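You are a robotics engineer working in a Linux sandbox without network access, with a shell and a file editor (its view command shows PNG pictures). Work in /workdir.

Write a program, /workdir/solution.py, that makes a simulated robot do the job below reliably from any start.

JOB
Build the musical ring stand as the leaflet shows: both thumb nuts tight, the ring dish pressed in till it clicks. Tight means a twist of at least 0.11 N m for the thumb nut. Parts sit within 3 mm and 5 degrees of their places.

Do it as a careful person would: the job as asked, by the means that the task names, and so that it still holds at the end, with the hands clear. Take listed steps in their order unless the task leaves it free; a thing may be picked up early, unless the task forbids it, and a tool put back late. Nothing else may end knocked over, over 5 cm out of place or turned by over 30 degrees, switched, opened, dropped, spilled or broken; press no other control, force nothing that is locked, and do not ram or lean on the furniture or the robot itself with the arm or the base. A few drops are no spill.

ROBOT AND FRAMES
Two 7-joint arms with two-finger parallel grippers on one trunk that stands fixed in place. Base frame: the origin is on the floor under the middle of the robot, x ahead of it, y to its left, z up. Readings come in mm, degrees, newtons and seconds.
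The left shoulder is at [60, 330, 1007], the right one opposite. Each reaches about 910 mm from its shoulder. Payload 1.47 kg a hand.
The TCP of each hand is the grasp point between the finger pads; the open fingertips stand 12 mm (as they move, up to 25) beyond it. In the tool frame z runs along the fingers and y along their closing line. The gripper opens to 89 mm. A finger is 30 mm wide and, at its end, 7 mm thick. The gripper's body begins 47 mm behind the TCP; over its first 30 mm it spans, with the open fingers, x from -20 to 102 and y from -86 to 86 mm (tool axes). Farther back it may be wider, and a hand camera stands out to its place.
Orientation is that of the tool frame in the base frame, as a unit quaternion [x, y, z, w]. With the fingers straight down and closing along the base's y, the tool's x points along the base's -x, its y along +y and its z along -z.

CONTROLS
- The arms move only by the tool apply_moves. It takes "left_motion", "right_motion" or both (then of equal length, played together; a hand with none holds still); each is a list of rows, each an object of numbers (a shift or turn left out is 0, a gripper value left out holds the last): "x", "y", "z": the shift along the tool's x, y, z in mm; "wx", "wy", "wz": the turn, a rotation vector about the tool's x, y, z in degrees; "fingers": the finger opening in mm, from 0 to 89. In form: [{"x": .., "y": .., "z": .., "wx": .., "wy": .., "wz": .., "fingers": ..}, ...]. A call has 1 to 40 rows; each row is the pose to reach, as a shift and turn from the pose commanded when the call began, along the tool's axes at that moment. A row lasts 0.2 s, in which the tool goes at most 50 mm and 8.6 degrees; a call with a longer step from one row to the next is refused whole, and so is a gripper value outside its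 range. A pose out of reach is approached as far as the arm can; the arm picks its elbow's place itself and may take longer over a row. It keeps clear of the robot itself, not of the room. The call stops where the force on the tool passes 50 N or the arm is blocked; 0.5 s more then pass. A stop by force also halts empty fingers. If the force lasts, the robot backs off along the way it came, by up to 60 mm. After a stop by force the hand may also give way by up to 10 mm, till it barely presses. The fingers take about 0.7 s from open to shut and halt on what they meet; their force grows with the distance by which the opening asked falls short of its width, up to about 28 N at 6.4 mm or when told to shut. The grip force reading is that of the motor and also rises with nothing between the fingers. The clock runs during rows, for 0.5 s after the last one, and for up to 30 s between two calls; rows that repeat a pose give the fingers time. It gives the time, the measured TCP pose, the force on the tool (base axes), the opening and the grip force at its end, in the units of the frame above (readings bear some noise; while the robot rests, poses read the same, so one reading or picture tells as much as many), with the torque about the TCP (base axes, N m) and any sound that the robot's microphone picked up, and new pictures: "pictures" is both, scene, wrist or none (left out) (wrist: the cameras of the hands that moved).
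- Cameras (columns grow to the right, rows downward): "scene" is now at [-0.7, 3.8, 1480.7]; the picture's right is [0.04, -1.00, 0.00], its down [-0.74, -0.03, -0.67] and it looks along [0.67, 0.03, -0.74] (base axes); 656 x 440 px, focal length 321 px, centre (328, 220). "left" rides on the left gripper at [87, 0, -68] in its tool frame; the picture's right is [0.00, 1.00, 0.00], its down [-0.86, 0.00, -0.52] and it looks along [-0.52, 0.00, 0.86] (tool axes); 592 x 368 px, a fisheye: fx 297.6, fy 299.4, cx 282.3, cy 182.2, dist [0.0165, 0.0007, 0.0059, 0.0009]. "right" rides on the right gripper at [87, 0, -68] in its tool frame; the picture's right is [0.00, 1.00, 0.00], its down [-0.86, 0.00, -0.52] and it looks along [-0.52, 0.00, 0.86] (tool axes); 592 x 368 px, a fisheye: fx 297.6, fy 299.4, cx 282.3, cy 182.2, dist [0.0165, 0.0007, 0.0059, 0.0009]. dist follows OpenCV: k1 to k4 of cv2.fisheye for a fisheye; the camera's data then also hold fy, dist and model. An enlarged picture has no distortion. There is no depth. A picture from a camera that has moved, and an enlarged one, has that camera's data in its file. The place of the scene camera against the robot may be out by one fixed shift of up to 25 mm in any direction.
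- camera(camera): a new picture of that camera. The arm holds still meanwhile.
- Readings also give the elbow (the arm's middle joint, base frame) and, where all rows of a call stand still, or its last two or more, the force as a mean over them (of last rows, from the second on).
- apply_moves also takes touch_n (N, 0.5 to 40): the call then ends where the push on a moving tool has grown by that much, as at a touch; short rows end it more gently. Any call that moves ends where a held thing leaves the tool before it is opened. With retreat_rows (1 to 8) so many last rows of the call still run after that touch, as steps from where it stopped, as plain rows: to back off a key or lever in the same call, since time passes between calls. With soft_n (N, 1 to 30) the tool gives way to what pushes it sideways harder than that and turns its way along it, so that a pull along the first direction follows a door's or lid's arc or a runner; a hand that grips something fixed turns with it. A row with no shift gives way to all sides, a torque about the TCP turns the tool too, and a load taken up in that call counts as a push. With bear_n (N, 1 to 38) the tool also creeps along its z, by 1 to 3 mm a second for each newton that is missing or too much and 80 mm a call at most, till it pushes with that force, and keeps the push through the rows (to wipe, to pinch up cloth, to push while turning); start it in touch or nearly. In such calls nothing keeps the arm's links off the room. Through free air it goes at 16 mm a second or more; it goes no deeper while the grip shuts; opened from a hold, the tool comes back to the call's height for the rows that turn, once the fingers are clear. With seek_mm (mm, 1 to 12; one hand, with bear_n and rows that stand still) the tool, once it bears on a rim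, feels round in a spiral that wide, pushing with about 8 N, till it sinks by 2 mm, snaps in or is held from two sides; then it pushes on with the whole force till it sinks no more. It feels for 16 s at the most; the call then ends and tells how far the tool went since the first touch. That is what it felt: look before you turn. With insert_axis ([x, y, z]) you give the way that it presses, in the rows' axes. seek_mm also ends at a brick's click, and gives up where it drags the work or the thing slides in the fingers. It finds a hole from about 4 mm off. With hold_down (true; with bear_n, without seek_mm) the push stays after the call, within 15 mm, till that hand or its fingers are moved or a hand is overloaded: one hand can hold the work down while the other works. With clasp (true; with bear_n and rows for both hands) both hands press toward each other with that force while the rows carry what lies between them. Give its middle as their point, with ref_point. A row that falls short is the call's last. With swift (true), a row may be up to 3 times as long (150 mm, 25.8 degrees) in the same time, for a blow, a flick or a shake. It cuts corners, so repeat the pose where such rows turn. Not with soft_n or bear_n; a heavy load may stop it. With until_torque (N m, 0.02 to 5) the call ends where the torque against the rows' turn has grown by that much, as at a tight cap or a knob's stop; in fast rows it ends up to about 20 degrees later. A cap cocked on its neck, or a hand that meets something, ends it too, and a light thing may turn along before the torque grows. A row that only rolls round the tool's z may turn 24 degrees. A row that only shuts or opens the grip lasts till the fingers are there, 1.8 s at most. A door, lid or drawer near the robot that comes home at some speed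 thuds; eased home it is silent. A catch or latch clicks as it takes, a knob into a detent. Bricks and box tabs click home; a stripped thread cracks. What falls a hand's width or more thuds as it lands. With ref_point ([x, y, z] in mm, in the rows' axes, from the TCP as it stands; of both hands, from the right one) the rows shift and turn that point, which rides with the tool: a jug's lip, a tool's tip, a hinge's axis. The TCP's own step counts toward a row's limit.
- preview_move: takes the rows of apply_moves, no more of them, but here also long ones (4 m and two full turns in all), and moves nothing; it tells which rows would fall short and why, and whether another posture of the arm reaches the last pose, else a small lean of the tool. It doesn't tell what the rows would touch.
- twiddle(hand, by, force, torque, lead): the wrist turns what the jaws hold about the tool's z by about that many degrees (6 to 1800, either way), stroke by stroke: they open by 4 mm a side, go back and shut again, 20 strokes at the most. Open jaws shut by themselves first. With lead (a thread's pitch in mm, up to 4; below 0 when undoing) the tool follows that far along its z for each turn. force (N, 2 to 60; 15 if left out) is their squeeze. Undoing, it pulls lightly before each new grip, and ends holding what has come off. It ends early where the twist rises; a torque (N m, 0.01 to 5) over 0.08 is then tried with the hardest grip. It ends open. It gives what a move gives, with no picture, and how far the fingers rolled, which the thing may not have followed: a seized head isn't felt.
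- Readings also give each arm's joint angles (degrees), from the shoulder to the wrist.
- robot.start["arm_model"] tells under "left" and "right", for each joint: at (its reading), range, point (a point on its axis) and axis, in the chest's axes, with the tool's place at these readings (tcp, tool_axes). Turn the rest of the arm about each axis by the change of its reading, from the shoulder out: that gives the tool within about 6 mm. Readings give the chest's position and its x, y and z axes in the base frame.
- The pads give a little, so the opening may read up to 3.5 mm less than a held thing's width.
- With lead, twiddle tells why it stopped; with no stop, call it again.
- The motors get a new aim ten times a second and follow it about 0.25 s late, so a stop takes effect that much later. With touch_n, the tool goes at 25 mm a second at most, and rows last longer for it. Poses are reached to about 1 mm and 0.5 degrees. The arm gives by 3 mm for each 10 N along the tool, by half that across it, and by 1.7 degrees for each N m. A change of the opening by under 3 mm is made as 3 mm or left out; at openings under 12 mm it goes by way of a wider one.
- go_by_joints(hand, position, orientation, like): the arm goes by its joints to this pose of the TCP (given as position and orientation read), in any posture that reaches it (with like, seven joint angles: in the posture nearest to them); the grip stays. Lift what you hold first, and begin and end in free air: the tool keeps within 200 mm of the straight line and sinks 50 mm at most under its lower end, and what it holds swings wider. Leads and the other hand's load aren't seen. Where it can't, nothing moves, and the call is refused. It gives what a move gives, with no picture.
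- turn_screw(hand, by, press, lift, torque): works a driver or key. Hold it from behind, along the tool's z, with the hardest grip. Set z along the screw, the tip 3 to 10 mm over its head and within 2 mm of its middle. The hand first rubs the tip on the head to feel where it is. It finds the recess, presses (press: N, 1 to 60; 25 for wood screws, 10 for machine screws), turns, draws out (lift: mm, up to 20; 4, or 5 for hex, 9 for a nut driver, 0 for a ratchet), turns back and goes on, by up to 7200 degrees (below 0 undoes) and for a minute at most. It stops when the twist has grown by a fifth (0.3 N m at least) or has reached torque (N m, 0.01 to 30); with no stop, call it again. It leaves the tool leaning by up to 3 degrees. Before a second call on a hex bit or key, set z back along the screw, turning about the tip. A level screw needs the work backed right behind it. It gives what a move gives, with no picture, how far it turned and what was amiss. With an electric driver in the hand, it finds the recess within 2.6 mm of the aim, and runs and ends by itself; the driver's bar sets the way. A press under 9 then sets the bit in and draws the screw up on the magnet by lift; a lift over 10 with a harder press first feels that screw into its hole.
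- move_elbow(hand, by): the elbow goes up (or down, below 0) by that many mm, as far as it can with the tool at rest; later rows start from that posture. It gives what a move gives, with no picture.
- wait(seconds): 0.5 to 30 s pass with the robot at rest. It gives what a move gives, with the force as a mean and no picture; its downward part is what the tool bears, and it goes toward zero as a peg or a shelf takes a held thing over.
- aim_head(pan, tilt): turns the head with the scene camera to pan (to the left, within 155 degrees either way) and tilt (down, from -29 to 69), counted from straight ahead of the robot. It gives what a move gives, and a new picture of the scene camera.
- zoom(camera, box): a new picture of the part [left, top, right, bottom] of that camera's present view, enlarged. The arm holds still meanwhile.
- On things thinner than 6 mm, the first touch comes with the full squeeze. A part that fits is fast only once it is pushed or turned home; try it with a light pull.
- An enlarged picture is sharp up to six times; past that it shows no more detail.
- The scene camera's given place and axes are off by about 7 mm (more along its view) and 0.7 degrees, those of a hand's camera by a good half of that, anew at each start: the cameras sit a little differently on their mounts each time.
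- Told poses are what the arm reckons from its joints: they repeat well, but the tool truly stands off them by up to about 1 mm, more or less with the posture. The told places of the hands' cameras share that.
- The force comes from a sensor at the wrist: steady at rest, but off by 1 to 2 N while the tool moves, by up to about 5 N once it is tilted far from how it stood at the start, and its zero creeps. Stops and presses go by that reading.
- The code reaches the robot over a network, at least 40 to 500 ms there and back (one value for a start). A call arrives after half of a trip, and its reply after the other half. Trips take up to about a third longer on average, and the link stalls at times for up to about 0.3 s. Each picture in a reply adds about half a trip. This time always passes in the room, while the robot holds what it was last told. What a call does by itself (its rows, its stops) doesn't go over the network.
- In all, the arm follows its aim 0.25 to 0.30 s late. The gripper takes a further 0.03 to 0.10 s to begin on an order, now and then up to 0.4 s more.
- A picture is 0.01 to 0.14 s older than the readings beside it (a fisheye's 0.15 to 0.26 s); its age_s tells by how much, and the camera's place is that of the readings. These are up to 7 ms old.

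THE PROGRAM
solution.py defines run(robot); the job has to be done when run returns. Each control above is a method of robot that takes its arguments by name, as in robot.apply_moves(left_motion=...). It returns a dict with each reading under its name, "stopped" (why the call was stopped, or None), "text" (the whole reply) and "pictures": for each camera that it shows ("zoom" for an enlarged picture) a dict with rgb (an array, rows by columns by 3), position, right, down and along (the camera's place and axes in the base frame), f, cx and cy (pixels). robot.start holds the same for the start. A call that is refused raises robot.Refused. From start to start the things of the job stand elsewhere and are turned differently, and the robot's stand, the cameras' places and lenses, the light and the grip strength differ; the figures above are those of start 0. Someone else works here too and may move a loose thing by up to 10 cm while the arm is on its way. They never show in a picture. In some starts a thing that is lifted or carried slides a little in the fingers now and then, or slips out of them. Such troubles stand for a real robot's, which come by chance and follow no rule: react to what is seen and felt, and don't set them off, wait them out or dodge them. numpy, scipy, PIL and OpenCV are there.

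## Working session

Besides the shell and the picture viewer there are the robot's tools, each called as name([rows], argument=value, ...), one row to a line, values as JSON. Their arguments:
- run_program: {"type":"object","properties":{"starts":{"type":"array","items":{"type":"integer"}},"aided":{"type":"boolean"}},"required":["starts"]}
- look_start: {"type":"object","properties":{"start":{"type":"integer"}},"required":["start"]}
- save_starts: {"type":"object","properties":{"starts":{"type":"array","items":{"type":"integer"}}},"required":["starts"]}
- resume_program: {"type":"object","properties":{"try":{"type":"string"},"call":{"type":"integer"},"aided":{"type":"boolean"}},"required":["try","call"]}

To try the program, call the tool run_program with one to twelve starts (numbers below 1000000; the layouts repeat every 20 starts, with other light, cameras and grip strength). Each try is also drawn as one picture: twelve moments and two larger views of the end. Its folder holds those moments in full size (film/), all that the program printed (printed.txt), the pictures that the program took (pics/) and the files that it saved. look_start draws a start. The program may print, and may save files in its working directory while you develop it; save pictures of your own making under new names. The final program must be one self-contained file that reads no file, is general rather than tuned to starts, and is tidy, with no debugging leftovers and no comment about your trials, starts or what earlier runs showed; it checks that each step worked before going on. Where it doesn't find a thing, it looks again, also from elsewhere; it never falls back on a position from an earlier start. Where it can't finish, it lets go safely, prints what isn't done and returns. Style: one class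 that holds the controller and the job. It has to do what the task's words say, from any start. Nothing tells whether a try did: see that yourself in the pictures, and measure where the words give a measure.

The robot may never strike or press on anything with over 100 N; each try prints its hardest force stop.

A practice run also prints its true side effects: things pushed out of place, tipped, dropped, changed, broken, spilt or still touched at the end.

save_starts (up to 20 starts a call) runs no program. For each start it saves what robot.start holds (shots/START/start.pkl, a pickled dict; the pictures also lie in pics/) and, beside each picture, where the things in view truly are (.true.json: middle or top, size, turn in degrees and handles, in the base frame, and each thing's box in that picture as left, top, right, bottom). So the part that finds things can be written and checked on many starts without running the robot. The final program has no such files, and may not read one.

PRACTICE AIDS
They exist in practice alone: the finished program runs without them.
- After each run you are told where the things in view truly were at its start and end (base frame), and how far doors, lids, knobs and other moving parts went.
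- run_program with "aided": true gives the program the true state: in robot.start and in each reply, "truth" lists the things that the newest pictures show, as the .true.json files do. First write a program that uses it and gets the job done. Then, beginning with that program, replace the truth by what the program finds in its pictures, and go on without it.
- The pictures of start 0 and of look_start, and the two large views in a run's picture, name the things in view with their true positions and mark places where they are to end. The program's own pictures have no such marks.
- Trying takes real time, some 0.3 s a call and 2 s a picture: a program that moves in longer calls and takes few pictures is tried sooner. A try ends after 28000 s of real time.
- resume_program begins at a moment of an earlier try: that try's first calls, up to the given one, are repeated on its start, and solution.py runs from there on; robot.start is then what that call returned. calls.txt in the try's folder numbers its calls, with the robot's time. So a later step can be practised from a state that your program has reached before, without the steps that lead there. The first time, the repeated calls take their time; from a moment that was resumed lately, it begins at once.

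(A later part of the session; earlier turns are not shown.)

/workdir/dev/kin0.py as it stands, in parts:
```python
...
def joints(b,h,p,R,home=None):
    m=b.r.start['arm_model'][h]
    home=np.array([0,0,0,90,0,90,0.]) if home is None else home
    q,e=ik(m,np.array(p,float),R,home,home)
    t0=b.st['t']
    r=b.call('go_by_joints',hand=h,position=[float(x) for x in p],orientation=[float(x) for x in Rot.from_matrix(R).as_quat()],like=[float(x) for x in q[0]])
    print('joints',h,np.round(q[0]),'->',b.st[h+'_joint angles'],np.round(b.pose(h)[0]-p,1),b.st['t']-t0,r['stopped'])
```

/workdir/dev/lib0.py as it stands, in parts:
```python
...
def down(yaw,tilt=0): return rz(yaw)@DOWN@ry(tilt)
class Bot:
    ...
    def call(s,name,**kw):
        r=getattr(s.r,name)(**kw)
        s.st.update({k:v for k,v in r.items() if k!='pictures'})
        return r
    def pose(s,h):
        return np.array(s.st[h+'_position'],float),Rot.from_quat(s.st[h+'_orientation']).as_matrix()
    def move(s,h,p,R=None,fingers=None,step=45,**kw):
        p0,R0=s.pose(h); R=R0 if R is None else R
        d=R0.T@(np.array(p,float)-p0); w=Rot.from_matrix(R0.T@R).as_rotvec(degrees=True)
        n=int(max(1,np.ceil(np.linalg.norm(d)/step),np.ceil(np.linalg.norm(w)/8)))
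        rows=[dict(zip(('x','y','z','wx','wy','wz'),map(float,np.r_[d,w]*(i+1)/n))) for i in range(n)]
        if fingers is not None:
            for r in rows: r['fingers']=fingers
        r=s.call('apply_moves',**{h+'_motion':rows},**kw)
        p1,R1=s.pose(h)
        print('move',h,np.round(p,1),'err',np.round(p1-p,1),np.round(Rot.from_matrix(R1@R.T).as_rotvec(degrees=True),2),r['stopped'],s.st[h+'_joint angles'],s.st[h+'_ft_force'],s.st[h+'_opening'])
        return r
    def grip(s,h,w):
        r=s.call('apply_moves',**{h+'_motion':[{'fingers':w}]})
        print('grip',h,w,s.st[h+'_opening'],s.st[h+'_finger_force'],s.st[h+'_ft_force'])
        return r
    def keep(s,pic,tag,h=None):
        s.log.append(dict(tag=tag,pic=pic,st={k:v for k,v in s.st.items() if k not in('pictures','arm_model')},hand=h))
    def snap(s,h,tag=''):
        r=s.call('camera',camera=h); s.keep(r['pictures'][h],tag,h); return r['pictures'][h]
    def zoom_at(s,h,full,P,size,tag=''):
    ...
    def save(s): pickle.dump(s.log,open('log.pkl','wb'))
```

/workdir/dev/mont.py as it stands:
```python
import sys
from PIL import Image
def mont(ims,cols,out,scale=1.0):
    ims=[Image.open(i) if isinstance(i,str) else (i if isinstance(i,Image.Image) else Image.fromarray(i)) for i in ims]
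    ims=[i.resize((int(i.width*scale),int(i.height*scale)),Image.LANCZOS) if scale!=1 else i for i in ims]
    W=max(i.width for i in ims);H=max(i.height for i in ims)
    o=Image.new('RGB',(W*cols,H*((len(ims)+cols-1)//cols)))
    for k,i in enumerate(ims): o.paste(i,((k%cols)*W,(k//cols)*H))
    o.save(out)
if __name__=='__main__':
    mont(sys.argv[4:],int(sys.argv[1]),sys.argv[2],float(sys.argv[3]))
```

View /tmp/a.png

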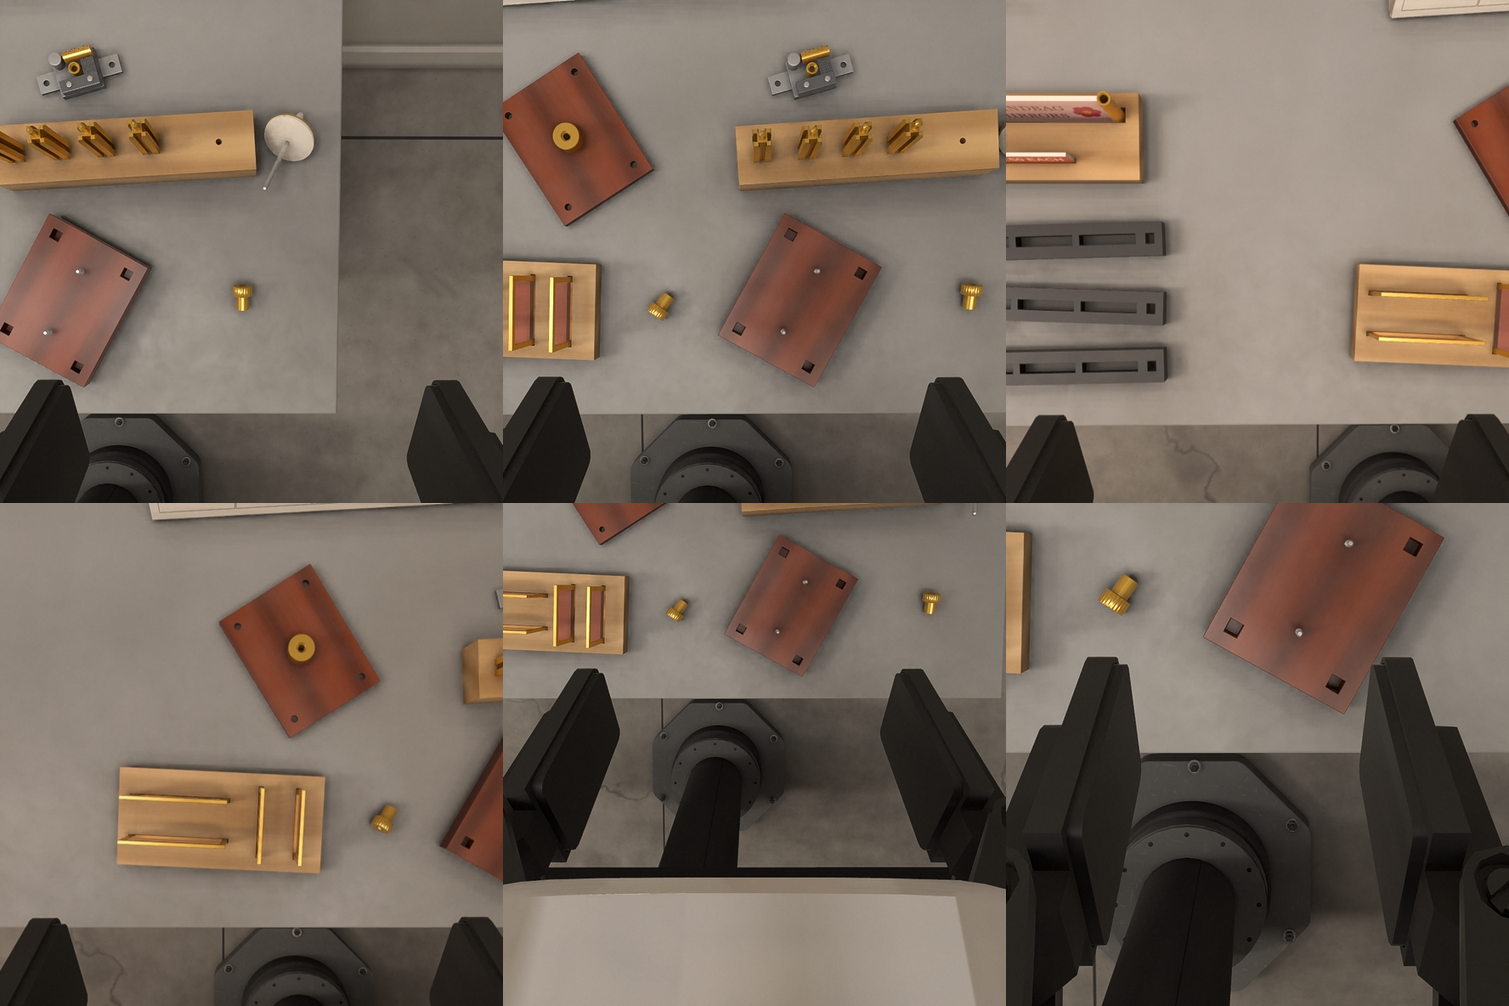

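```bash
cd /workdir/dev
cat > geo.py <<'EOF'
import cv2
import numpy as np
from scipy import ndimage
from scipy.optimize import least_squares
from scipy.spatial import ConvexHull
from scipy.spatial.transform import Rotation

X, Y, Z = np.eye(3)


def turn(axis, degrees):
    return Rotation.from_rotvec(np.radians(degrees) * np.asarray(axis, float)).as_matrix()


def frame(position=(0, 0, 0), rotation=np.eye(3)):
    pose = np.eye(4)
    pose[:3, :3], pose[:3, 3] = rotation, position
    return pose


def flat(x, y, z, yaw=0.0):
    return frame((x, y, z), turn(Z, yaw))


def twist(step):
    """The pose of a shift (mm) and a rotation vector (degrees)."""
    return frame(step[:3], Rotation.from_rotvec(step[3:], degrees=True).as_matrix())


def untwist(pose):
    return np.r_[pose[:3, 3], Rotation.from_matrix(pose[:3, :3]).as_rotvec(degrees=True)]


def apply(pose, points):
    return np.asarray(points, float) @ pose[:3, :3].T + pose[:3, 3]


inv = np.linalg.inv
norm = np.linalg.norm


def box(x0, x1, y0, y1, z0, z1):
    return np.array([(x, y, z) for x in (x0, x1) for y in (y0, y1) for z in (z0, z1)], float)


def ring(radius, z, x=0.0, y=0.0, sides=24):
    angle = (np.arange(sides) + 0.5) * 2 * np.pi / sides
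    return np.c_[x + radius * np.cos(angle), y + radius * np.sin(angle), np.full(sides, z)]


def lathe(*profile, x=0.0, y=0.0, sides=24):
    """The corners of a convex solid of revolution, from its (radius, z) pairs."""
    return np.vstack([ring(radius, z, x, y, sides) for radius, z in profile])


def square(half, z, x=0.0, y=0.0):
    return ring(half * np.sqrt(2), z, x, y, 4)


def build_shape(solids, marks=(), spacing=2.0):
    """A part's model: convex solids with their colours, and outlines (with normals) on their faces."""
    edges, faces, hulls = [], [], []
    chance = np.random.default_rng(0)

    def add_edge(a, b, side_a, side_b, sharp):
        count = max(1, round(norm(b - a) / spacing))
        for share in (np.arange(count) + 0.5) / count:
            edges.append(np.r_[a + share * (b - a), (b - a) / norm(b - a), side_a, side_b, sharp])

    for points, colour in solids:
        hull = ConvexHull(points)
        hulls.append(np.unique(hull.equations.round(5), axis=0))
        for i, (corners, neighbours) in enumerate(zip(hull.simplices, hull.neighbors)):
            normal = hull.equations[i, :3]
            for k, j in enumerate(neighbours):
                bend = normal @ hull.equations[j, :3]
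                if j > i and bend < 0.9999:
                    add_edge(*points[np.delete(corners, k)], normal, hull.equations[j, :3], bend < 0.6)
            a, b, c = points[corners]
            count = chance.poisson(norm(np.cross(b - a, c - a)) / (8 * spacing ** 2))
            faces += [np.r_[mix @ points[corners], normal, colour] for mix in chance.dirichlet((1, 1, 1), count)]
    for outline, normal in marks:
        for a, b in zip(outline, np.roll(outline, -1, axis=0)):
            add_edge(a, b, normal, normal, True)
    return {"edges": np.array(edges), "faces": np.array(faces), "hulls": hulls,
            "corners": np.vstack([points for points, _ in solids])}


def hidden(points, eye, hulls, margin=-0.1):
    """Which points are screened from the eye by the hulls, grown by the margin."""
    screened = np.zeros(len(points), bool)
    for planes in hulls:
        outside = points @ planes[:, :3].T + planes[:, 3] - margin
        rate = (eye - points) @ planes[:, :3].T
        reach = -outside / np.where(np.abs(rate) < 1e-9, 1e-9, rate)
        enter = np.where(rate <= -1e-9, reach, 0).max(axis=1, initial=0)
        leave = np.where(rate > -1e-9, reach, 1).min(axis=1, initial=1)
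        screened |= enter < leave
    return screened


def project(view, points):
    local = (np.asarray(points, float) - view["camera"][:3, 3]) @ view["camera"][:3, :3]
    return view["centre"] + view["f"] * local[..., :2] / np.maximum(local[..., 2:], 1.0)


def on_level(view, pixels, height):
    """Where the rays through the pixels meet a level plane."""
    pixels = np.atleast_2d(pixels)
    rays = np.c_[(pixels - view["centre"]) / view["f"], np.ones(len(pixels))] @ view["camera"][:3, :3].T
    eye = view["camera"][:3, 3]
    return eye + rays * ((height - eye[2]) / rays[:, 2:])


def sample(image, pixels):
    grid = np.ascontiguousarray(pixels, np.float32)
    return cv2.remap(image, grid, None, cv2.INTER_LINEAR, borderMode=cv2.BORDER_REPLICATE)


def in_sight(shape, pose, view, points):
    """Which of the part's points lie in the picture, screened neither by itself nor by anything known."""
    eye = view["camera"][:3, 3]
    world = apply(pose, points)
    pixels = project(view, world)
    seen = ((pixels > 3) & (pixels < np.array(view["image"].shape[1::-1]) - 4)).all(axis=1)
    seen[seen] = ~hidden(points[seen], apply(inv(pose), eye), shape["hulls"])
    for hulls, place, margin in view["screens"]:
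        back = inv(place)
        seen[seen] = ~hidden(apply(back, world[seen]), apply(back, eye), hulls, margin)
    return seen


def visible_edges(shape, pose, view):
    """The part's edge points that show in a view, with their pixels and normals in the picture."""
    edges = shape["edges"]
    sight = apply(inv(pose), view["camera"][:3, 3]) - edges[:, :3]
    front_a, front_b = ((edges[:, k:k + 3] * sight).sum(axis=1) > 0 for k in (6, 9))
    edges = edges[np.where(edges[:, 12] > 0, front_a | front_b, front_a != front_b)]
    edges = edges[in_sight(shape, pose, view, edges[:, :3])]
    pixels = project(view, apply(pose, edges[:, :3]))
    along = project(view, apply(pose, edges[:, :3] + 0.1 * edges[:, 3:6])) - pixels
    return edges[:, :3], pixels, along[:, ::-1] * (1, -1) / np.maximum(norm(along, axis=1), 1e-9)[:, None]


def match_edges(view, pixels, normals, reach):
    """For each pixel, how far along its normal the clearest nearby edge lies, and how strong it is."""
    steps = np.arange(-round(2 * reach) - 2, round(2 * reach) + 3) * 0.5
    profile = sample(view["image"], pixels[:, None] + steps[:, None] * normals[:, None])
    slope = norm(profile[:, 2:] - profile[:, :-2], axis=2)
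    inner, steps = slope[:, 1:-1], steps[2:-2]
    peak = (inner >= slope[:, :-2]) & (inner >= slope[:, 2:])
    best = np.argmax(peak * np.sqrt(inner) * np.exp(-(steps / reach) ** 2), axis=1)
    rows = np.arange(len(best))
    before, top, after = (slope[rows, best + k] for k in range(3))
    fine = 0.25 * (after - before) / np.maximum(2 * top - before - after, 1e-6)
    return steps[best] + np.clip(fine, -0.25, 0.25), top * peak[rows, best]


def fit(shape, pose, views, spread, reach=4.0, axes=None):
    """Refines a part's pose on the edges in the views.

    The spread (mm and degrees, along and about the axes of a frame) tells how far it may be out; the reach
    (mm) how far to look for edges. Gives the pose and the share of the edges that were found in place.
    """
    axes = pose if axes is None else axes
    within = inv(axes) @ pose
    free = np.diag(np.asarray(spread, float))[np.asarray(spread) > 0]
    state = np.zeros(len(free))
    share = 0.0
    for width in reach * np.array([1, 1, 0.7, 0.5, 0.35, 0.2, 0, 0]):
        now = axes @ twist(state @ free) @ within
        nudged = [axes @ twist(state @ free + 1e-3 * row) @ within for row in free]
        slopes, gaps, weights, found = [], [], [], []
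        for view in views:
            points, pixels, normals = visible_edges(shape, now, view)
            if len(points) < 8:
                continue
            span = max(2.0, width * view["f"] / norm(now[:3, 3] - view["camera"][:3, 3]))
            gap, strength = match_edges(view, pixels, normals, span)
            slopes.append(np.stack([((project(view, apply(other, points)) - pixels) * normals).sum(axis=1) * 1e3
                                    for other in nudged], axis=1))
            gaps.append(gap)
            weights.append(np.c_[np.clip(strength / 6 - 0.3, 0, 1), np.full(len(gap), 0.3 * span)])
            found.append((strength > 3) & (np.abs(gap) < 1.3))
        if not gaps:
            return now, 0.0
        slopes, gaps, (clear, scale) = np.vstack(slopes), np.concatenate(gaps), np.vstack(weights).T
        step = np.zeros(len(free))
        for _ in range(6):
            weight = clear / (1 + ((gaps - slopes @ step) / scale) ** 2) / (10 * scale ** 2)
            step = np.linalg.solve((slopes.T * weight) @ slopes + np.eye(len(free)),
                                   (slopes.T * weight) @ gaps - state)
        state += step
        share = np.concatenate(found).mean()
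    return axes @ twist(state @ free) @ within, share
EOF
cat > devv.py <<'EOF'
from geo import *
import pickle,json,glob
from mont import mont
np.set_printoptions(precision=2,suppress=True,linewidth=160)
RED,BRASS,WOOD,GREY,WHITE,ANY=range(6)
def mkview(l,corr=np.eye(4)):
    p=l['pic']; h=l['hand']
    cam=frame(p['position'],Rotation.from_matrix(np.array([p['right'],p['down'],p['along']]).T).as_matrix())
    tool=frame(l['st'][h+'_position'],Rotation.from_quat(l['st'][h+'_orientation']).as_matrix())
    rgb=p['rgb'].astype(np.float32)
    w=l['st'][h+'_opening']; tip=25.3-54.5+np.sqrt(54.5**2-(w/2-9.5)**2)
    fing=build_shape([(box(-15,15,s*w/2,s*(w/2+7),tip-45,tip),0) for s in (1,-1)]+[(box(-15,15,s*w/2,s*(w/2+15),tip-60,tip-11),0) for s in (1,-1)],spacing=50)['hulls']
    return dict(told=cam,camera=cam@corr,f=p['f'],centre=np.array([p['cx'],p['cy']])-0.5,image=cv2.GaussianBlur(rgb,(0,0),0.8),rgb=p['rgb'],screens=[(fing,tool,4.0)],tool=tool,hand=h,w=w)
def overlay(view,items,scale=2,crop=None):
    im=cv2.resize(view['rgb'],None,fx=scale,fy=scale,interpolation=cv2.INTER_CUBIC); allp=[]
    for shape,pose in items:
        _,px,_=visible_edges(shape,pose,view); allp.append(px)
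        for u,v in (px+0.5)*scale-0.5: cv2.circle(im,(int(u*16),int(v*16)),12,(0,255,255),-1,cv2.LINE_AA,4)
    if crop:
        px=np.vstack(allp); a=np.maximum(0,(px.min(0)-crop)*scale).astype(int); b=((px.max(0)+crop)*scale).astype(int)
        im=im[a[1]:b[1],a[0]:b[0]]
    return im
def truth(s):
    seen={}
    for c in ('scene','left','right'):
        for t in json.load(open(f'/workdir/shots/{s%20}/pics/000_{c}.true.json'))['things']: seen[(t['name'],tuple(t['centre']))]=t
    return list(seen.values())
def tr(s,name): return [t for t in truth(s) if t['name']==name]
def dimfit(make,dims,pose,views,spread,rounds=5,reach=2.5,fixed=(),pernoise=0.4,cal=None):
    """fit dims + pose + per-view shifts (+ per hand calibration)"""
    from scipy.spatial import cKDTree
    keys=[k for k in dims if k not in fixed]; d0=np.array([dims[k] for k in keys],float); nd=len(keys)
    hands=sorted({v['hand'] for v in views}) if cal is not None else []
    x=np.zeros(nd+6+3*len(views)+6*len(hands)); spread=np.array(spread,float); cache={}
    def unpack(x):
        key=tuple(x[:nd])
        if key not in cache: cache[key]=make({**dims,**dict(zip(keys,d0+x[:nd]))})
        vs=[]
        for i,v in enumerate(views):
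            c=v['camera']
            if hands: j=nd+6+3*len(views)+6*hands.index(v['hand']); c=v['told']@twist(x[j:j+6]*[4,4,4,.4,.4,.4])
            vs.append({**v,'camera':frame(x[nd+6+3*i:nd+9+3*i]*pernoise)@c})
        return cache[key],pose@twist(x[nd:nd+6]*spread),vs
    for r in range(rounds):
        sh,P,vs=unpack(x); obs=[]
        for v in vs:
            pts,px,n=visible_edges(sh,P,v); span=max(2,reach*(0.55**r)*v['f']/norm(P[:3,3]-v['camera'][:3,3]))
            g,s=match_edges(v,px,n,span); ok=s>4
            obs.append((pts[ok],px[ok]+g[ok,None]*n[ok],n[ok],span))
        memo={}
        def res(x):
            sh2,P2,vs=unpack(x); out=[]
            for i,(v,(pts,px,n,span)) in enumerate(zip(vs,obs)):
                k=(id(sh2),i)
                if k not in memo:
                    if sh2 is sh: memo[k]=pts
                    else:
                        e0=sh['edges'][cKDTree(sh['edges'][:,:3]).query(pts)[1]]; e=sh2['edges']
                        f=lambda e:np.c_[e[:,:3],3*np.abs(e[:,3:6]),3*(e[:,6:9]+e[:,9:12])]
                        e=e[cKDTree(f(e)).query(f(e0))[1]]
                        memo[k]=e[:,:3]+e[:,3:6]*((pts-e[:,:3])*e[:,3:6]).sum(1)[:,None]
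                out.append(((project(v,apply(P2,memo[k]))-px)*n).sum(1)/(0.3*span))
            return np.r_[np.concatenate(out),x[nd:]*2,x[:nd]*0.3]
        for it in range(3):
            r0=res(x); J=np.stack([(res(x+0.02*e)-r0)/0.02 for e in np.eye(len(x))],1)
            m=len(r0)-len(x); st=np.zeros(len(x))
            for k in range(6):
                w=np.ones(len(r0)); w[:m]=1/(1+(r0+J@st)[:m]**2)
                st=-np.linalg.solve((J.T*w)@J,(J.T*w)@r0)
            x=x+st
    sh,P,vs=unpack(x)
    info=dict(med=np.median(np.abs(res(x)[:m]))*0.6,shifts=x[nd+6:nd+6+3*len(views)].reshape(-1,3)*pernoise,cal={h:x[nd+6+3*len(views)+6*j:][:6]*[4,4,4,.4,.4,.4] for j,h in enumerate(hands)})
    return {**dims,**dict(zip(keys,(d0+x[:nd]).round(2).tolist()))},sh,P,vs,info
EOF
cat > /tmp/t.py <<'EOF'
import sys; sys.path.insert(0,'/workdir/dev')
from devv import *
def plinth(d):
    return build_shape([(box(-75,75,-60,60,0,d['h']),RED)]+[(lathe((d['r'],d['h']),(d['r'],33),(d['r']-0.8,34),x=s*d['sx'],sides=16),GREY) for s in (1,-1)],
      [(square(d['a'],d['h'],i*d['hx'],j*d['hy']),Z) for i in(1,-1) for j in (1,-1)],2.5)
D=dict(h=18,r=2.5,sx=36,a=5.7,hx=57,hy=42)
cals={}
for s in (1,2,17):
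    L=pickle.load(open(f'/workdir/runs/006_start{s}/log.pkl','rb'))
    t=tr(s,'wooden plinth')[0]; P=flat(*t['centre'][:2],740,t['yaw'])
    vs=[mkview(l) for l in L if l['tag'].startswith('cal')]
    sh=plinth(D)
    # initial calibration from single-view fits
    for h in ('left','right'):
        hv=[v for v in vs if v['hand']==h]
        fits=[fit(sh,P,[v],[5,5,5,.5,.5,1],reach=9) for v in hv]
        def r(x): return np.concatenate([untwist(inv(P)@v['told']@twist(x)@inv(v['told'])@f[0])*[1,1,1,2,2,2] for v,f in zip(hv,fits)])
        x=least_squares(r,np.zeros(6),loss='cauchy').x
        print(s,h,x,np.array([f[1] for f in fits]))
        for v in hv: v['told0']=v['told']; v['told']=v['told']@twist(x); v['camera']=v['told']; v['x']=x
    d,sh,P2,v2,info=dimfit(plinth,D,P,vs,[2,2,2,.1,.1,1],cal=True,rounds=4)
    print(d,untwist(inv(P)@P2),info['med'],info['cal']); print(np.abs(info['shifts']).max(0)); D=d
    cals[s]={v['hand']:twist(v['x'])@twist(info['cal'][v['hand']]) for v in vs}
    print({h:untwist(c) for h,c in cals[s].items()})
pickle.dump(cals,open('/workdir/dev/cals.pkl','wb'))
mont([overlay(v2[i],[(sh,P2)],2,20) for i in (0,6)],2,'/tmp/a.png')
EOF
time python3 /tmp/t.py
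```

```text
1 left [ 3.12 -1.45 -0.1   0.31  0.04  0.41] [0.71 0.73 0.74 0.76 0.79 0.75 0.66 0.77]
1 right [-0.04  1.75  8.94  0.   -0.1   0.37] [0.76 0.74 0.73 0.71 0.71 0.7  0.75 0.75]
{'h': 21.3, 'r': 2.42, 'sx': 37.14, 'a': 5.52, 'hx': 58.12, 'hy': 43.07} [-0.01 -0.14 -0.83  0.02 -0.05  0.28] 0.2535144339575509 {'left': array([-0.66,  1.83, -2.18,  0.18,  0.17, -0.23]), 'right': array([-0.84,  1.36, -2.18,  0.05,  0.21, -0.17])}
[0.48 0.66 0.46]
{'right': array([-0.89,  3.11,  6.76,  0.05,  0.11,  0.21]), 'left': array([ 2.45,  0.39, -2.27,  0.49,  0.21,  0.19])}
2 left [-2.25 -0.23  5.07 -0.2  -0.14  0.29] [0.98 0.97 0.97 0.98 1.   0.95 0.99 0.93]
2 right [-0.32  1.67  0.62  0.06 -0.21  0.51] [0.96 0.95 0.97 0.96 0.99 0.97 0.99 0.92]
{'h': 21.55, 'r': 2.45, 'sx': 37.13, 'a': 5.57, 'hx': 58.05, 'hy': 43.08} [ 1.16  0.03 -0.9   0.01  0.04  0.46] 0.2250763845522376 {'left': array([-0.85, -0.91,  0.69, -0.1 ,  0.14, -0.38]), 'right': array([ 0.34, -0.48,  0.57,  0.01,  0.16, -0.4 ])}
[0.84 1.4  0.63]
{'right': array([ 0.02,  1.19,  1.19,  0.07, -0.06,  0.11]), 'left': array([-3.1 , -1.14,  5.76, -0.3 , -0.  , -0.09])}
17 left [ 1.64 -0.06 -3.16  0.15  0.02  0.17] [0.96 0.96 0.97 0.95 0.99 0.96 0.93 0.95]
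17 right [-1.87 -0.04  1.14 -0.13 -0.22  0.19] [0.98 0.96 0.97 0.9  0.99 0.94 0.99 0.88]
{'h': 21.54, 'r': 2.46, 'sx': 37.11, 'a': 5.57, 'hx': 58.06, 'hy': 43.07} [ 0.48 -0.   -0.18 -0.1  -0.02  0.16] 0.24173132292696276 {'left': array([-0.64, -0.09,  0.18,  0.04,  0.17, -0.09]), 'right': array([-0.13, -0.18,  0.06,  0.  ,  0.04, -0.13])}
[0.99 1.21 0.56]
{'right': array([-2.  , -0.22,  1.2 , -0.13, -0.18,  0.05]), 'left': array([ 0.99, -0.16, -2.98,  0.19,  0.18,  0.08])}
real	0m14.145s
user	0m17.889s
sys	0m0.335s
```

View /tmp/a.png

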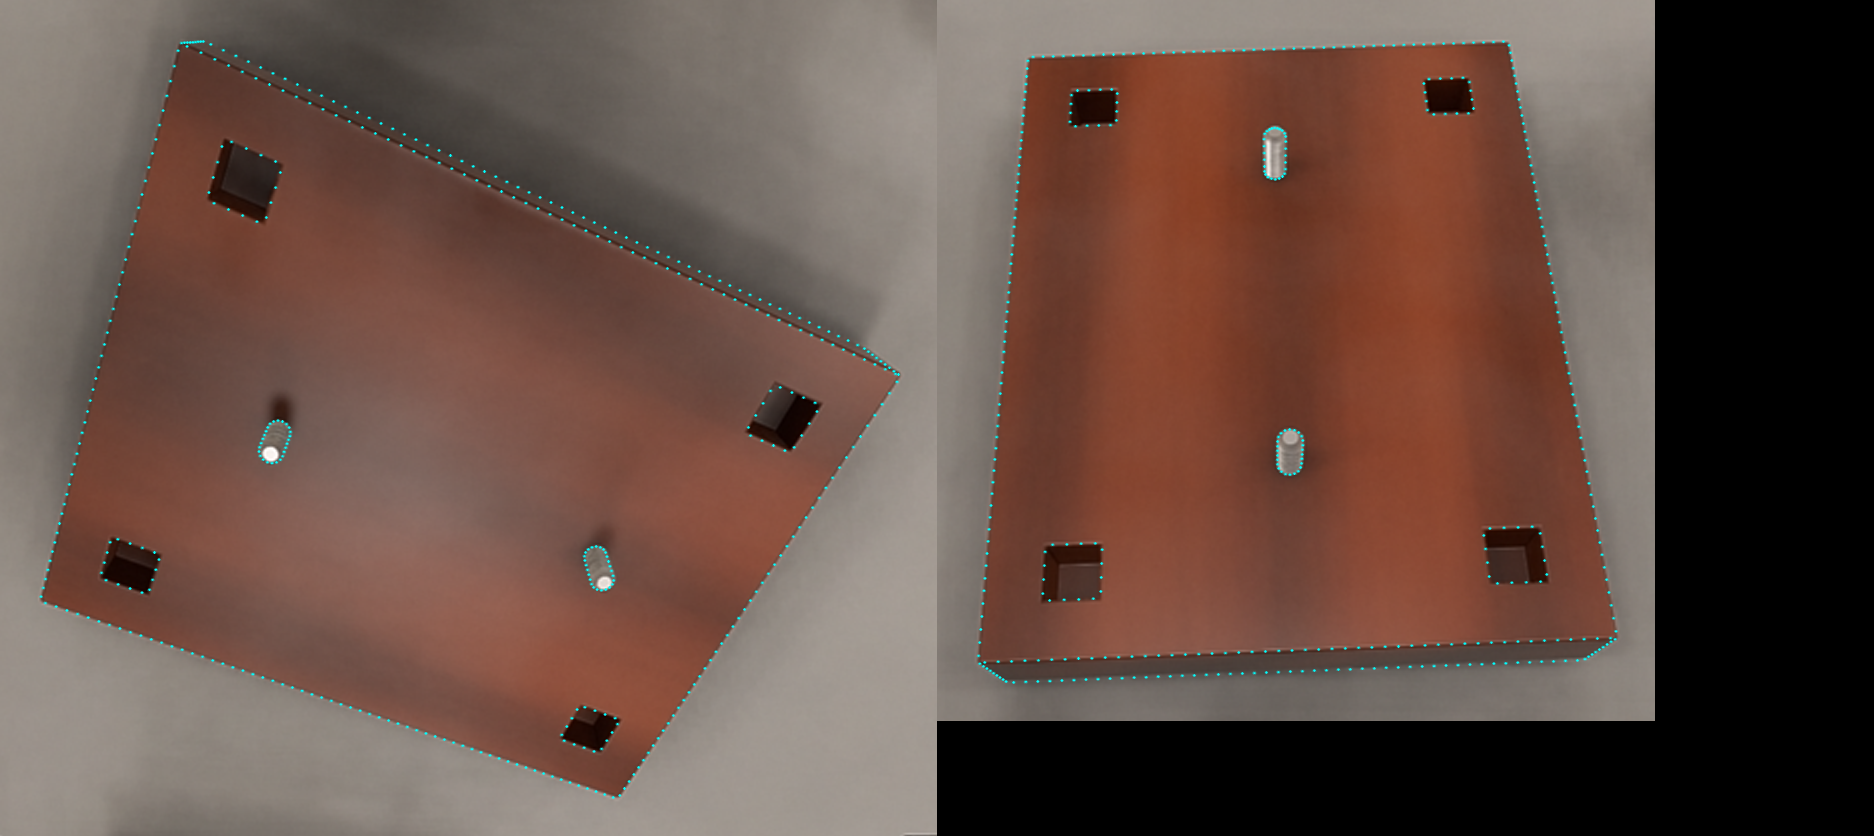

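```bash
cd /workdir/dev
cat > e5.py <<'EOF'
def run(robot):
    import builtins; pr=builtins.print; builtins.print=lambda *a,**k:None
    b=Bot(robot)
    try:
        T={t['name']:t for t in robot.start['truth']}
        R=down(180,52)
        def at(y): return np.array([640,y,1130])-R@[87,0,-68]
        joints(b,'right',at(-370),R); joints(b,'left',at(380),R)
        def view(h,P,yaw,tilt,d,size,tag):
            R=down(yaw,tilt); cam=np.array([87,0,-68.]); al=np.array([-0.36,0,0.933])
            p=np.array(P)-R@(cam+al*d)
            b.move(h,[*b.pose(h)[0][:2],max(950,b.pose(h)[0][2])]); b.move(h,[p[0],p[1],max(950,p[2])],down(180)); b.move(h,[p[0],p[1],max(950,p[2])],R)
            b.move(h,p,R); b.zoom_at(h,b.snap(h,'full'),P,size,tag)
        for h,y,park in (('right',-120,-370),('left',200,380)):
            b.move(h,at(y),R)
            for w,box in ((89,[120,215,445,345]),(50,[190,195,375,325]),(20,[215,190,350,320])):
                b.grip(h,w); r=b.call('zoom',camera=h,box=box); b.keep(r['pictures']['zoom'],'fingers',h)
            b.grip(h,89)
            if T['wooden plinth']['centre'][0]<530:
                if h=='right':
                    for name,size,d in (('music movement',70,190),('thumb nut',34,180),('pillar',70,200)):
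                        P=[t for t in robot.start['truth'] if t['name']==name][-1]['centre']
                        for yaw,tl in ((200,20),(290,0),(110,0),(60,-12)): view(h,P,yaw,tl,d,size,name)
                else:
                    for name,size,d in (('ring dish',100,230),('wooden cover',120,230),('pane holder',160,270)):
                        P=T[name]['centre']
                        for yaw,tl in ((160,25),(250,0),(70,0)): view(h,P,yaw,tl,d,size,name)
                b.move(h,[*b.pose(h)[0][:2],1000]); b.move(h,at(park),down(180))
            b.move(h,at(park),R)
    finally:
        b.log=[l for l in b.log if l['tag']!='full']; b.save(); builtins.print=pr
EOF
cat lib0.py kin0.py e5.py > ../solution.py
```

```text
(no output)
```

run_program(starts=[1,2,17], aided=true)

```text
start 1: the program ran to its end; ended at 186 s after 150 calls; force stops 0; side effects: none; picture: runs/007_start1/film.png
truly, at the start (base frame, mm): wooden plinth middle [524.0, 102.0, 757.0], turned 166.0 degrees; music movement middle [488.0, -180.0, 749.0], turned -155.0 degrees; pillar middle [645.0, -36.0, 803.0], turned -93.0 degrees; pillar middle [643.0, -82.0, 803.0], turned -93.0 degrees; pillar middle [640.0, -128.0, 803.0], turned -93.0 degrees; pillar middle [638.0, -174.0, 803.0], turned -93.0 degrees; long pane middle [454.0, 373.0, 774.0], turned -87.0 degrees; long pane middle [498.0, 375.0, 774.0], turned -87.0 degrees; short pane middle [480.0, 287.0, 774.0], turned 3.0 degrees; short pane middle [482.0, 247.0, 774.0], turned 3.0 degrees; wooden cover middle [704.0, 373.0, 751.0], turned -21.0 degrees; thumb nut middle [493.0, -12.0, 750.0], turned 32.0 degrees; thumb nut middle [538.0, -99.0, 750.0], turned -77.0 degrees; ring dish middle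 [717.0, 58.0, 773.0], turned -74.0 degrees; pane holder middle [478.0, 329.0, 749.0], turned -87.0 degrees
truly, at the end (base frame, mm): wooden plinth middle [524.0, 102.0, 757.0], turned 166.0 degrees; music movement middle [488.0, -180.0, 749.0], turned -155.0 degrees; pillar middle [645.0, -36.0, 803.0], turned -93.0 degrees; pillar middle [643.0, -82.0, 803.0], turned -93.0 degrees; pillar middle [640.0, -128.0, 803.0], turned -93.0 degrees; pillar middle [638.0, -174.0, 803.0], turned -93.0 degrees; long pane middle [454.0, 373.0, 774.0], turned -87.0 degrees; long pane middle [498.0, 375.0, 774.0], turned -87.0 degrees; short pane middle [480.0, 287.0, 774.0], turned 3.0 degrees; short pane middle [482.0, 247.0, 774.0], turned 3.0 degrees; wooden cover middle [704.0, 373.0, 751.0], turned -21.0 degrees; thumb nut middle [493.0, -12.0, 750.0], turned 32.0 degrees; thumb nut middle [538.0, -99.0, 750.0], turned -77.0 degrees; ring dish middle [717.0, 58.0, 773.0], turned -74.0 degrees; pane holder middle [478.0, 329.0, 749.0], turned -87.0 degrees; pillar holder middle [639.0, -146.0, 757.0], turned -93.0 degrees

start 2: the program ran to its end; ended at 28 s after 20 calls; force stops 0; side effects: none; picture: runs/007_start2/film.png
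truly, at the start (base frame, mm): wooden plinth middle [587.0, -40.0, 757.0], turned -5.0 degrees; music movement middle [613.0, -262.0, 749.0], turned 13.0 degrees; pillar middle [736.0, -126.0, 803.0], turned -83.0 degrees; pillar middle [742.0, -172.0, 803.0], turned -83.0 degrees; pillar middle [747.0, -218.0, 803.0], turned -83.0 degrees; pillar middle [753.0, -263.0, 803.0], turned -83.0 degrees; long pane middle [513.0, 269.0, 774.0], turned -96.0 degrees; long pane middle [556.0, 264.0, 774.0], turned -96.0 degrees; short pane middle [525.0, 180.0, 774.0], turned -6.0 degrees; short pane middle [521.0, 140.0, 774.0], turned -6.0 degrees; wooden cover middle [721.0, 192.0, 751.0], turned 53.0 degrees; thumb nut middle [670.0, -369.0, 750.0], turned -5.0 degrees; thumb nut middle [581.0, -332.0, 750.0], turned 108.0 degrees; ring dish middle [491.0, -270.0, 773.0], turned 73.0 degrees; pane holder middle [530.0, 222.0, 749.0], turned -96.0 degrees; pillar holder middle [750.0, -236.0, 757.0], turned -83.0 degrees
truly, at the end (base frame, mm): wooden plinth middle [587.0, -40.0, 757.0], turned -5.0 degrees; music movement middle [613.0, -262.0, 749.0], turned 13.0 degrees; pillar middle [736.0, -126.0, 803.0], turned -83.0 degrees; pillar middle [742.0, -172.0, 803.0], turned -83.0 degrees; pillar middle [747.0, -218.0, 803.0], turned -83.0 degrees; pillar middle [753.0, -263.0, 803.0], turned -83.0 degrees; long pane middle [513.0, 269.0, 774.0], turned -96.0 degrees; long pane middle [556.0, 264.0, 774.0], turned -96.0 degrees; short pane middle [525.0, 180.0, 774.0], turned -6.0 degrees; short pane middle [521.0, 140.0, 774.0], turned -6.0 degrees; wooden cover middle [721.0, 192.0, 751.0], turned 53.0 degrees; thumb nut middle [670.0, -369.0, 750.0], turned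 -5.0 degrees; thumb nut middle [581.0, -332.0, 750.0], turned 108.0 degrees; ring dish middle [491.0, -270.0, 773.0], turned 73.0 degrees; pillar holder middle [750.0, -236.0, 757.0], turned -83.0 degrees; pane holder middle [530.0, 222.0, 749.0], turned -96.0 degrees

start 17: the program ran to its end; ended at 29 s after 20 calls; force stops 0; side effects: none; picture: runs/007_start17/film.png
truly, at the start (base frame, mm): wooden plinth middle [557.0, 50.0, 757.0], turned -3.0 degrees; music movement middle [745.0, -96.0, 749.0], turned 116.0 degrees; pillar middle [593.0, -87.0, 803.0], turned -76.0 degrees; pillar middle [605.0, -132.0, 803.0], turned -76.0 degrees; pillar middle [616.0, -176.0, 803.0], turned -76.0 degrees; pillar middle [627.0, -221.0, 803.0], turned -76.0 degrees; long pane middle [507.0, 335.0, 774.0], turned -80.0 degrees; long pane middle [551.0, 343.0, 774.0], turned -80.0 degrees; short pane middle [544.0, 253.0, 774.0], turned 10.0 degrees; short pane middle [551.0, 214.0, 774.0], turned 10.0 degrees; wooden cover middle [723.0, 246.0, 751.0], turned 11.0 degrees; thumb nut middle [433.0, -125.0, 750.0], turned -133.0 degrees; thumb nut middle [496.0, -84.0, 750.0], turned -113.0 degrees; ring dish middle [731.0, -390.0, 773.0], turned -34.0 degrees; pane holder middle [537.0, 295.0, 749.0], turned -80.0 degrees
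truly, at the end (base frame, mm): wooden plinth middle [557.0, 50.0, 757.0], turned -3.0 degrees; music movement middle [745.0, -96.0, 749.0], turned 116.0 degrees; pillar middle [593.0, -87.0, 803.0], turned -76.0 degrees; pillar middle [605.0, -132.0, 803.0], turned -76.0 degrees; pillar middle [616.0, -176.0, 803.0], turned -76.0 degrees; pillar middle [627.0, -221.0, 803.0], turned -76.0 degrees; long pane middle [507.0, 335.0, 774.0], turned -80.0 degrees; long pane middle [551.0, 343.0, 774.0], turned -80.0 degrees; short pane middle [544.0, 253.0, 774.0], turned 10.0 degrees; short pane middle [551.0, 214.0, 774.0], turned 10.0 degrees; wooden cover middle [723.0, 246.0, 751.0], turned 11.0 degrees; thumb nut middle [433.0, -125.0, 750.0], turned -133.0 degrees; thumb nut middle [496.0, -84.0, 750.0], turned -113.0 degrees; ring dish middle [731.0, -390.0, 773.0], turned -34.0 degrees; pane holder middle [537.0, 295.0, 749.0], turned -80.0 degrees; pillar holder middle [620.0, -194.0, 757.0], turned -76.0 degrees
```

```bash
cd /workdir; cat > /tmp/t.py <<'EOF'
import pickle,glob,sys
sys.path.insert(0,'dev'); from mont import mont
import numpy as np
L=pickle.load(open('runs/007_start1/log.pkl','rb'))
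mont([(255*(l['pic']['rgb']/255.)**0.6).astype(np.uint8) for l in L if l['tag']=='fingers'][:3],3,'/tmp/a.png',1)
EOF
python3 /tmp/t.py
```

```text
(no output)
```

View /tmp/a.png

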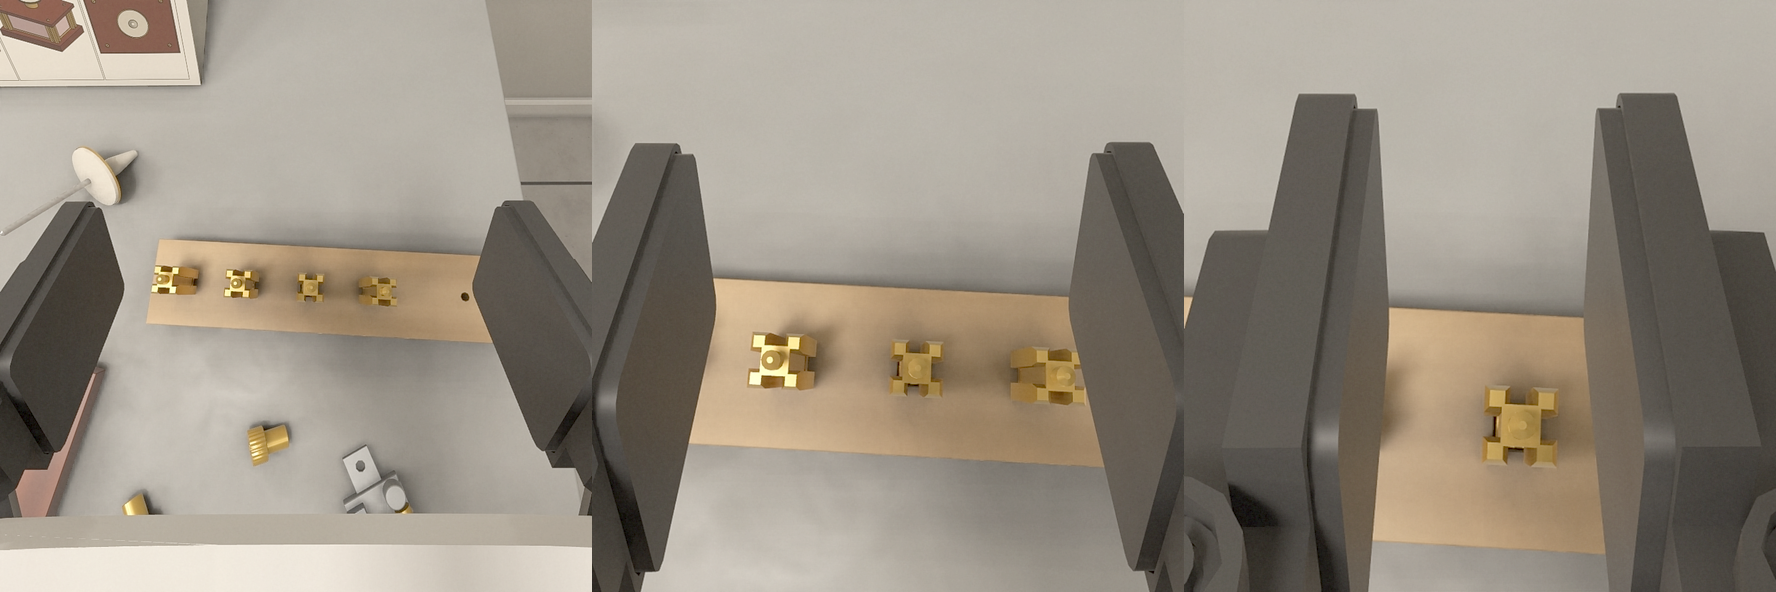

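```bash
cd /workdir/dev && cat > /tmp/t.py <<'EOF'
import sys; sys.path.insert(0,'/workdir/dev')
from devv import *
from scipy.spatial import cKDTree
ms=[]
for s in range(20):
    st=pickle.load(open(f'/workdir/shots/{s}/start.pkl','rb'))
    for h in ('left','right'):
        v=mkview(dict(pic=st['pictures'][h],st=st,hand=h)); ms.append(np.r_[untwist(inv(frame((87,0,-68),turn(Y,-31.2)@turn(Z,90)))@inv(v['tool'])@v['told']),v['f'],v['centre']])
ms=np.array(ms); print(ms.mean(0),ms.std(0))
MOUNT=frame((87,0,-68),turn(Y,-31.2)@turn(Z,90))@twist(ms.mean(0)[:6]); print(MOUNT)
cals=pickle.load(open('cals.pkl','rb'))
def plate(hw,y0,y1,z0,z1,r):
    a=np.radians(np.linspace(0,90,6)); pts=[]
    for sx in (1,-1):
        for y in (y0,y1):
            pts+=[(sx*(hw-r+r*np.cos(t)),y,z1-r+r*np.sin(t)) for t in a]+[(sx*hw,y,z0)]
    return np.array(pts)
def fingers(d,w):
    tip=d['t%d'%round(w,-1)]; g=w/2+d['g']
    return build_shape([(plate(d['xp'],s*g,s*(g+d['tp']),tip-30,tip-d['dp'],d['rp']),0) for s in (1,-1)]+[(plate(d['xb'],s*(g+d['tp']),s*(g+d['tb']),tip-30,tip,d['rb']),0) for s in (1,-1)],spacing=0.7)
D=dict(t90=12.6,t50=23,t20=25.3,g=0,xp=14,tp=2,dp=1,rp=4,xb=15,tb=7,rb=5)
V=[];keys=[]
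for s in (1,2,17):
    for l in pickle.load(open(f'/workdir/runs/007_start{s}/log.pkl','rb')):
        if l['tag']=='fingers':
            v=mkview(l); v['screens']=[]; v['key']=(s,l['hand']); V.append(v)
            if v['key'] not in keys: keys.append(v['key'])
K=list(D); x=np.zeros(len(K)+6*len(keys)); d0=np.array([D[k] for k in K])
cache={}
def unp(x):
    out=[]
    for v in V:
        k=(tuple(x[:len(K)]),v['w'])
        if k not in cache: cache[k]=fingers(dict(zip(K,d0+x[:len(K)])),v['w'])
        j=len(K)+6*keys.index(v['key'])
        out.append((cache[k],{**v,'camera':MOUNT@cals[v['key'][0]][v['key'][1]]@twist(x[j:j+6]*[1,1,1,.15,.15,.15])}))
    return out
for span in (16,12,8,4,2.5,2):
    obs=[]
    for sh,v in unp(x):
        pts,px,n=visible_edges(sh,np.eye(4),v); g,s=match_edges(v,px,n,span); ok=(s>14)&(pts[:,2]>sh['corners'][:,2].max()-28)
        obs.append((sh['edges'][cKDTree(sh['edges'][:,:3]).query(pts[ok])[1]],px[ok]+g[ok,None]*n[ok],n[ok]))
    def res(x):
        out=[]
        for (sh,v),(e0,px,n) in zip(unp(x),obs):
            f=lambda e:np.c_[e[:,:3],3*np.abs(e[:,3:6]),3*(e[:,6:9]+e[:,9:12])]
            e=sh['edges'][cKDTree(f(sh['edges'])).query(f(e0))[1]]
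            p=e[:,:3]+e[:,3:6]*((e0[:,:3]-e[:,:3])*e[:,3:6]).sum(1)[:,None]
            out.append(((project(v,p)-px)*n).sum(1)/(0.3*span))
        return np.r_[np.concatenate(out),x[:len(K)]*.5,x[len(K):]*2]
    r0=res(x); J=np.stack([(res(x+0.02*e)-r0)/0.02 for e in np.eye(len(x))],1); m=len(r0)-len(x); st=np.zeros(len(x))
    for k in range(8):
        w=np.ones(len(r0)); w[:m]=1/(1+(r0+J@st)[:m]**2); st=-np.linalg.solve((J.T*w)@J,(J.T*w)@r0)
    x=x+st
print(dict(zip(K,(d0+x[:len(K)]).round(2).tolist())),np.median(np.abs(res(x)[:m]))*.6)
print(keys);print(x[len(K):].reshape(-1,6)*[1,1,1,.15,.15,.15])
mont([overlay(v,[(sh,np.eye(4))],1.5)[:620] for sh,v in unp(x)[1:3]],2,'/tmp/a.png')
EOF
time python3 /tmp/t.py
```

```text
[ -0.04   0.27   0.36   0.08  -0.01  -0.   297.6  281.8  181.7 ] [0.37 0.39 0.47 0.05 0.04 0.06 0.   0.   0.  ]
[[ -0.    -0.86  -0.52  86.58]
 [  1.     0.    -0.    -0.04]
 [  0.    -0.52   0.86 -67.84]
 [  0.     0.     0.     1.  ]]
{'t90': 12.21, 't50': 22.91, 't20': 25.21, 'g': 0.0, 'xp': 15.18, 'tp': 2.08, 'dp': 1.49, 'rp': 4.63, 'xb': 15.28, 'tb': 7.04, 'rb': 3.93} 0.23444039897757923
[(1, 'right'), (1, 'left'), (2, 'right'), (2, 'left'), (17, 'right'), (17, 'left')]
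[[ 0.05  1.36  0.14  0.15 -0.   -0.09]
 [-0.6   0.91  1.31  0.13  0.13 -0.04]
 [ 0.33  1.34  0.08  0.01 -0.04  0.19]
 [-0.97  1.05  0.96  0.1   0.14  0.02]
 [ 0.13  1.34  0.25  0.17 -0.03  0.04]
 [ 0.61  1.2   1.66  0.24 -0.13  0.16]]
real	0m28.837s
user	0m29.235s
sys	0m0.368s
```

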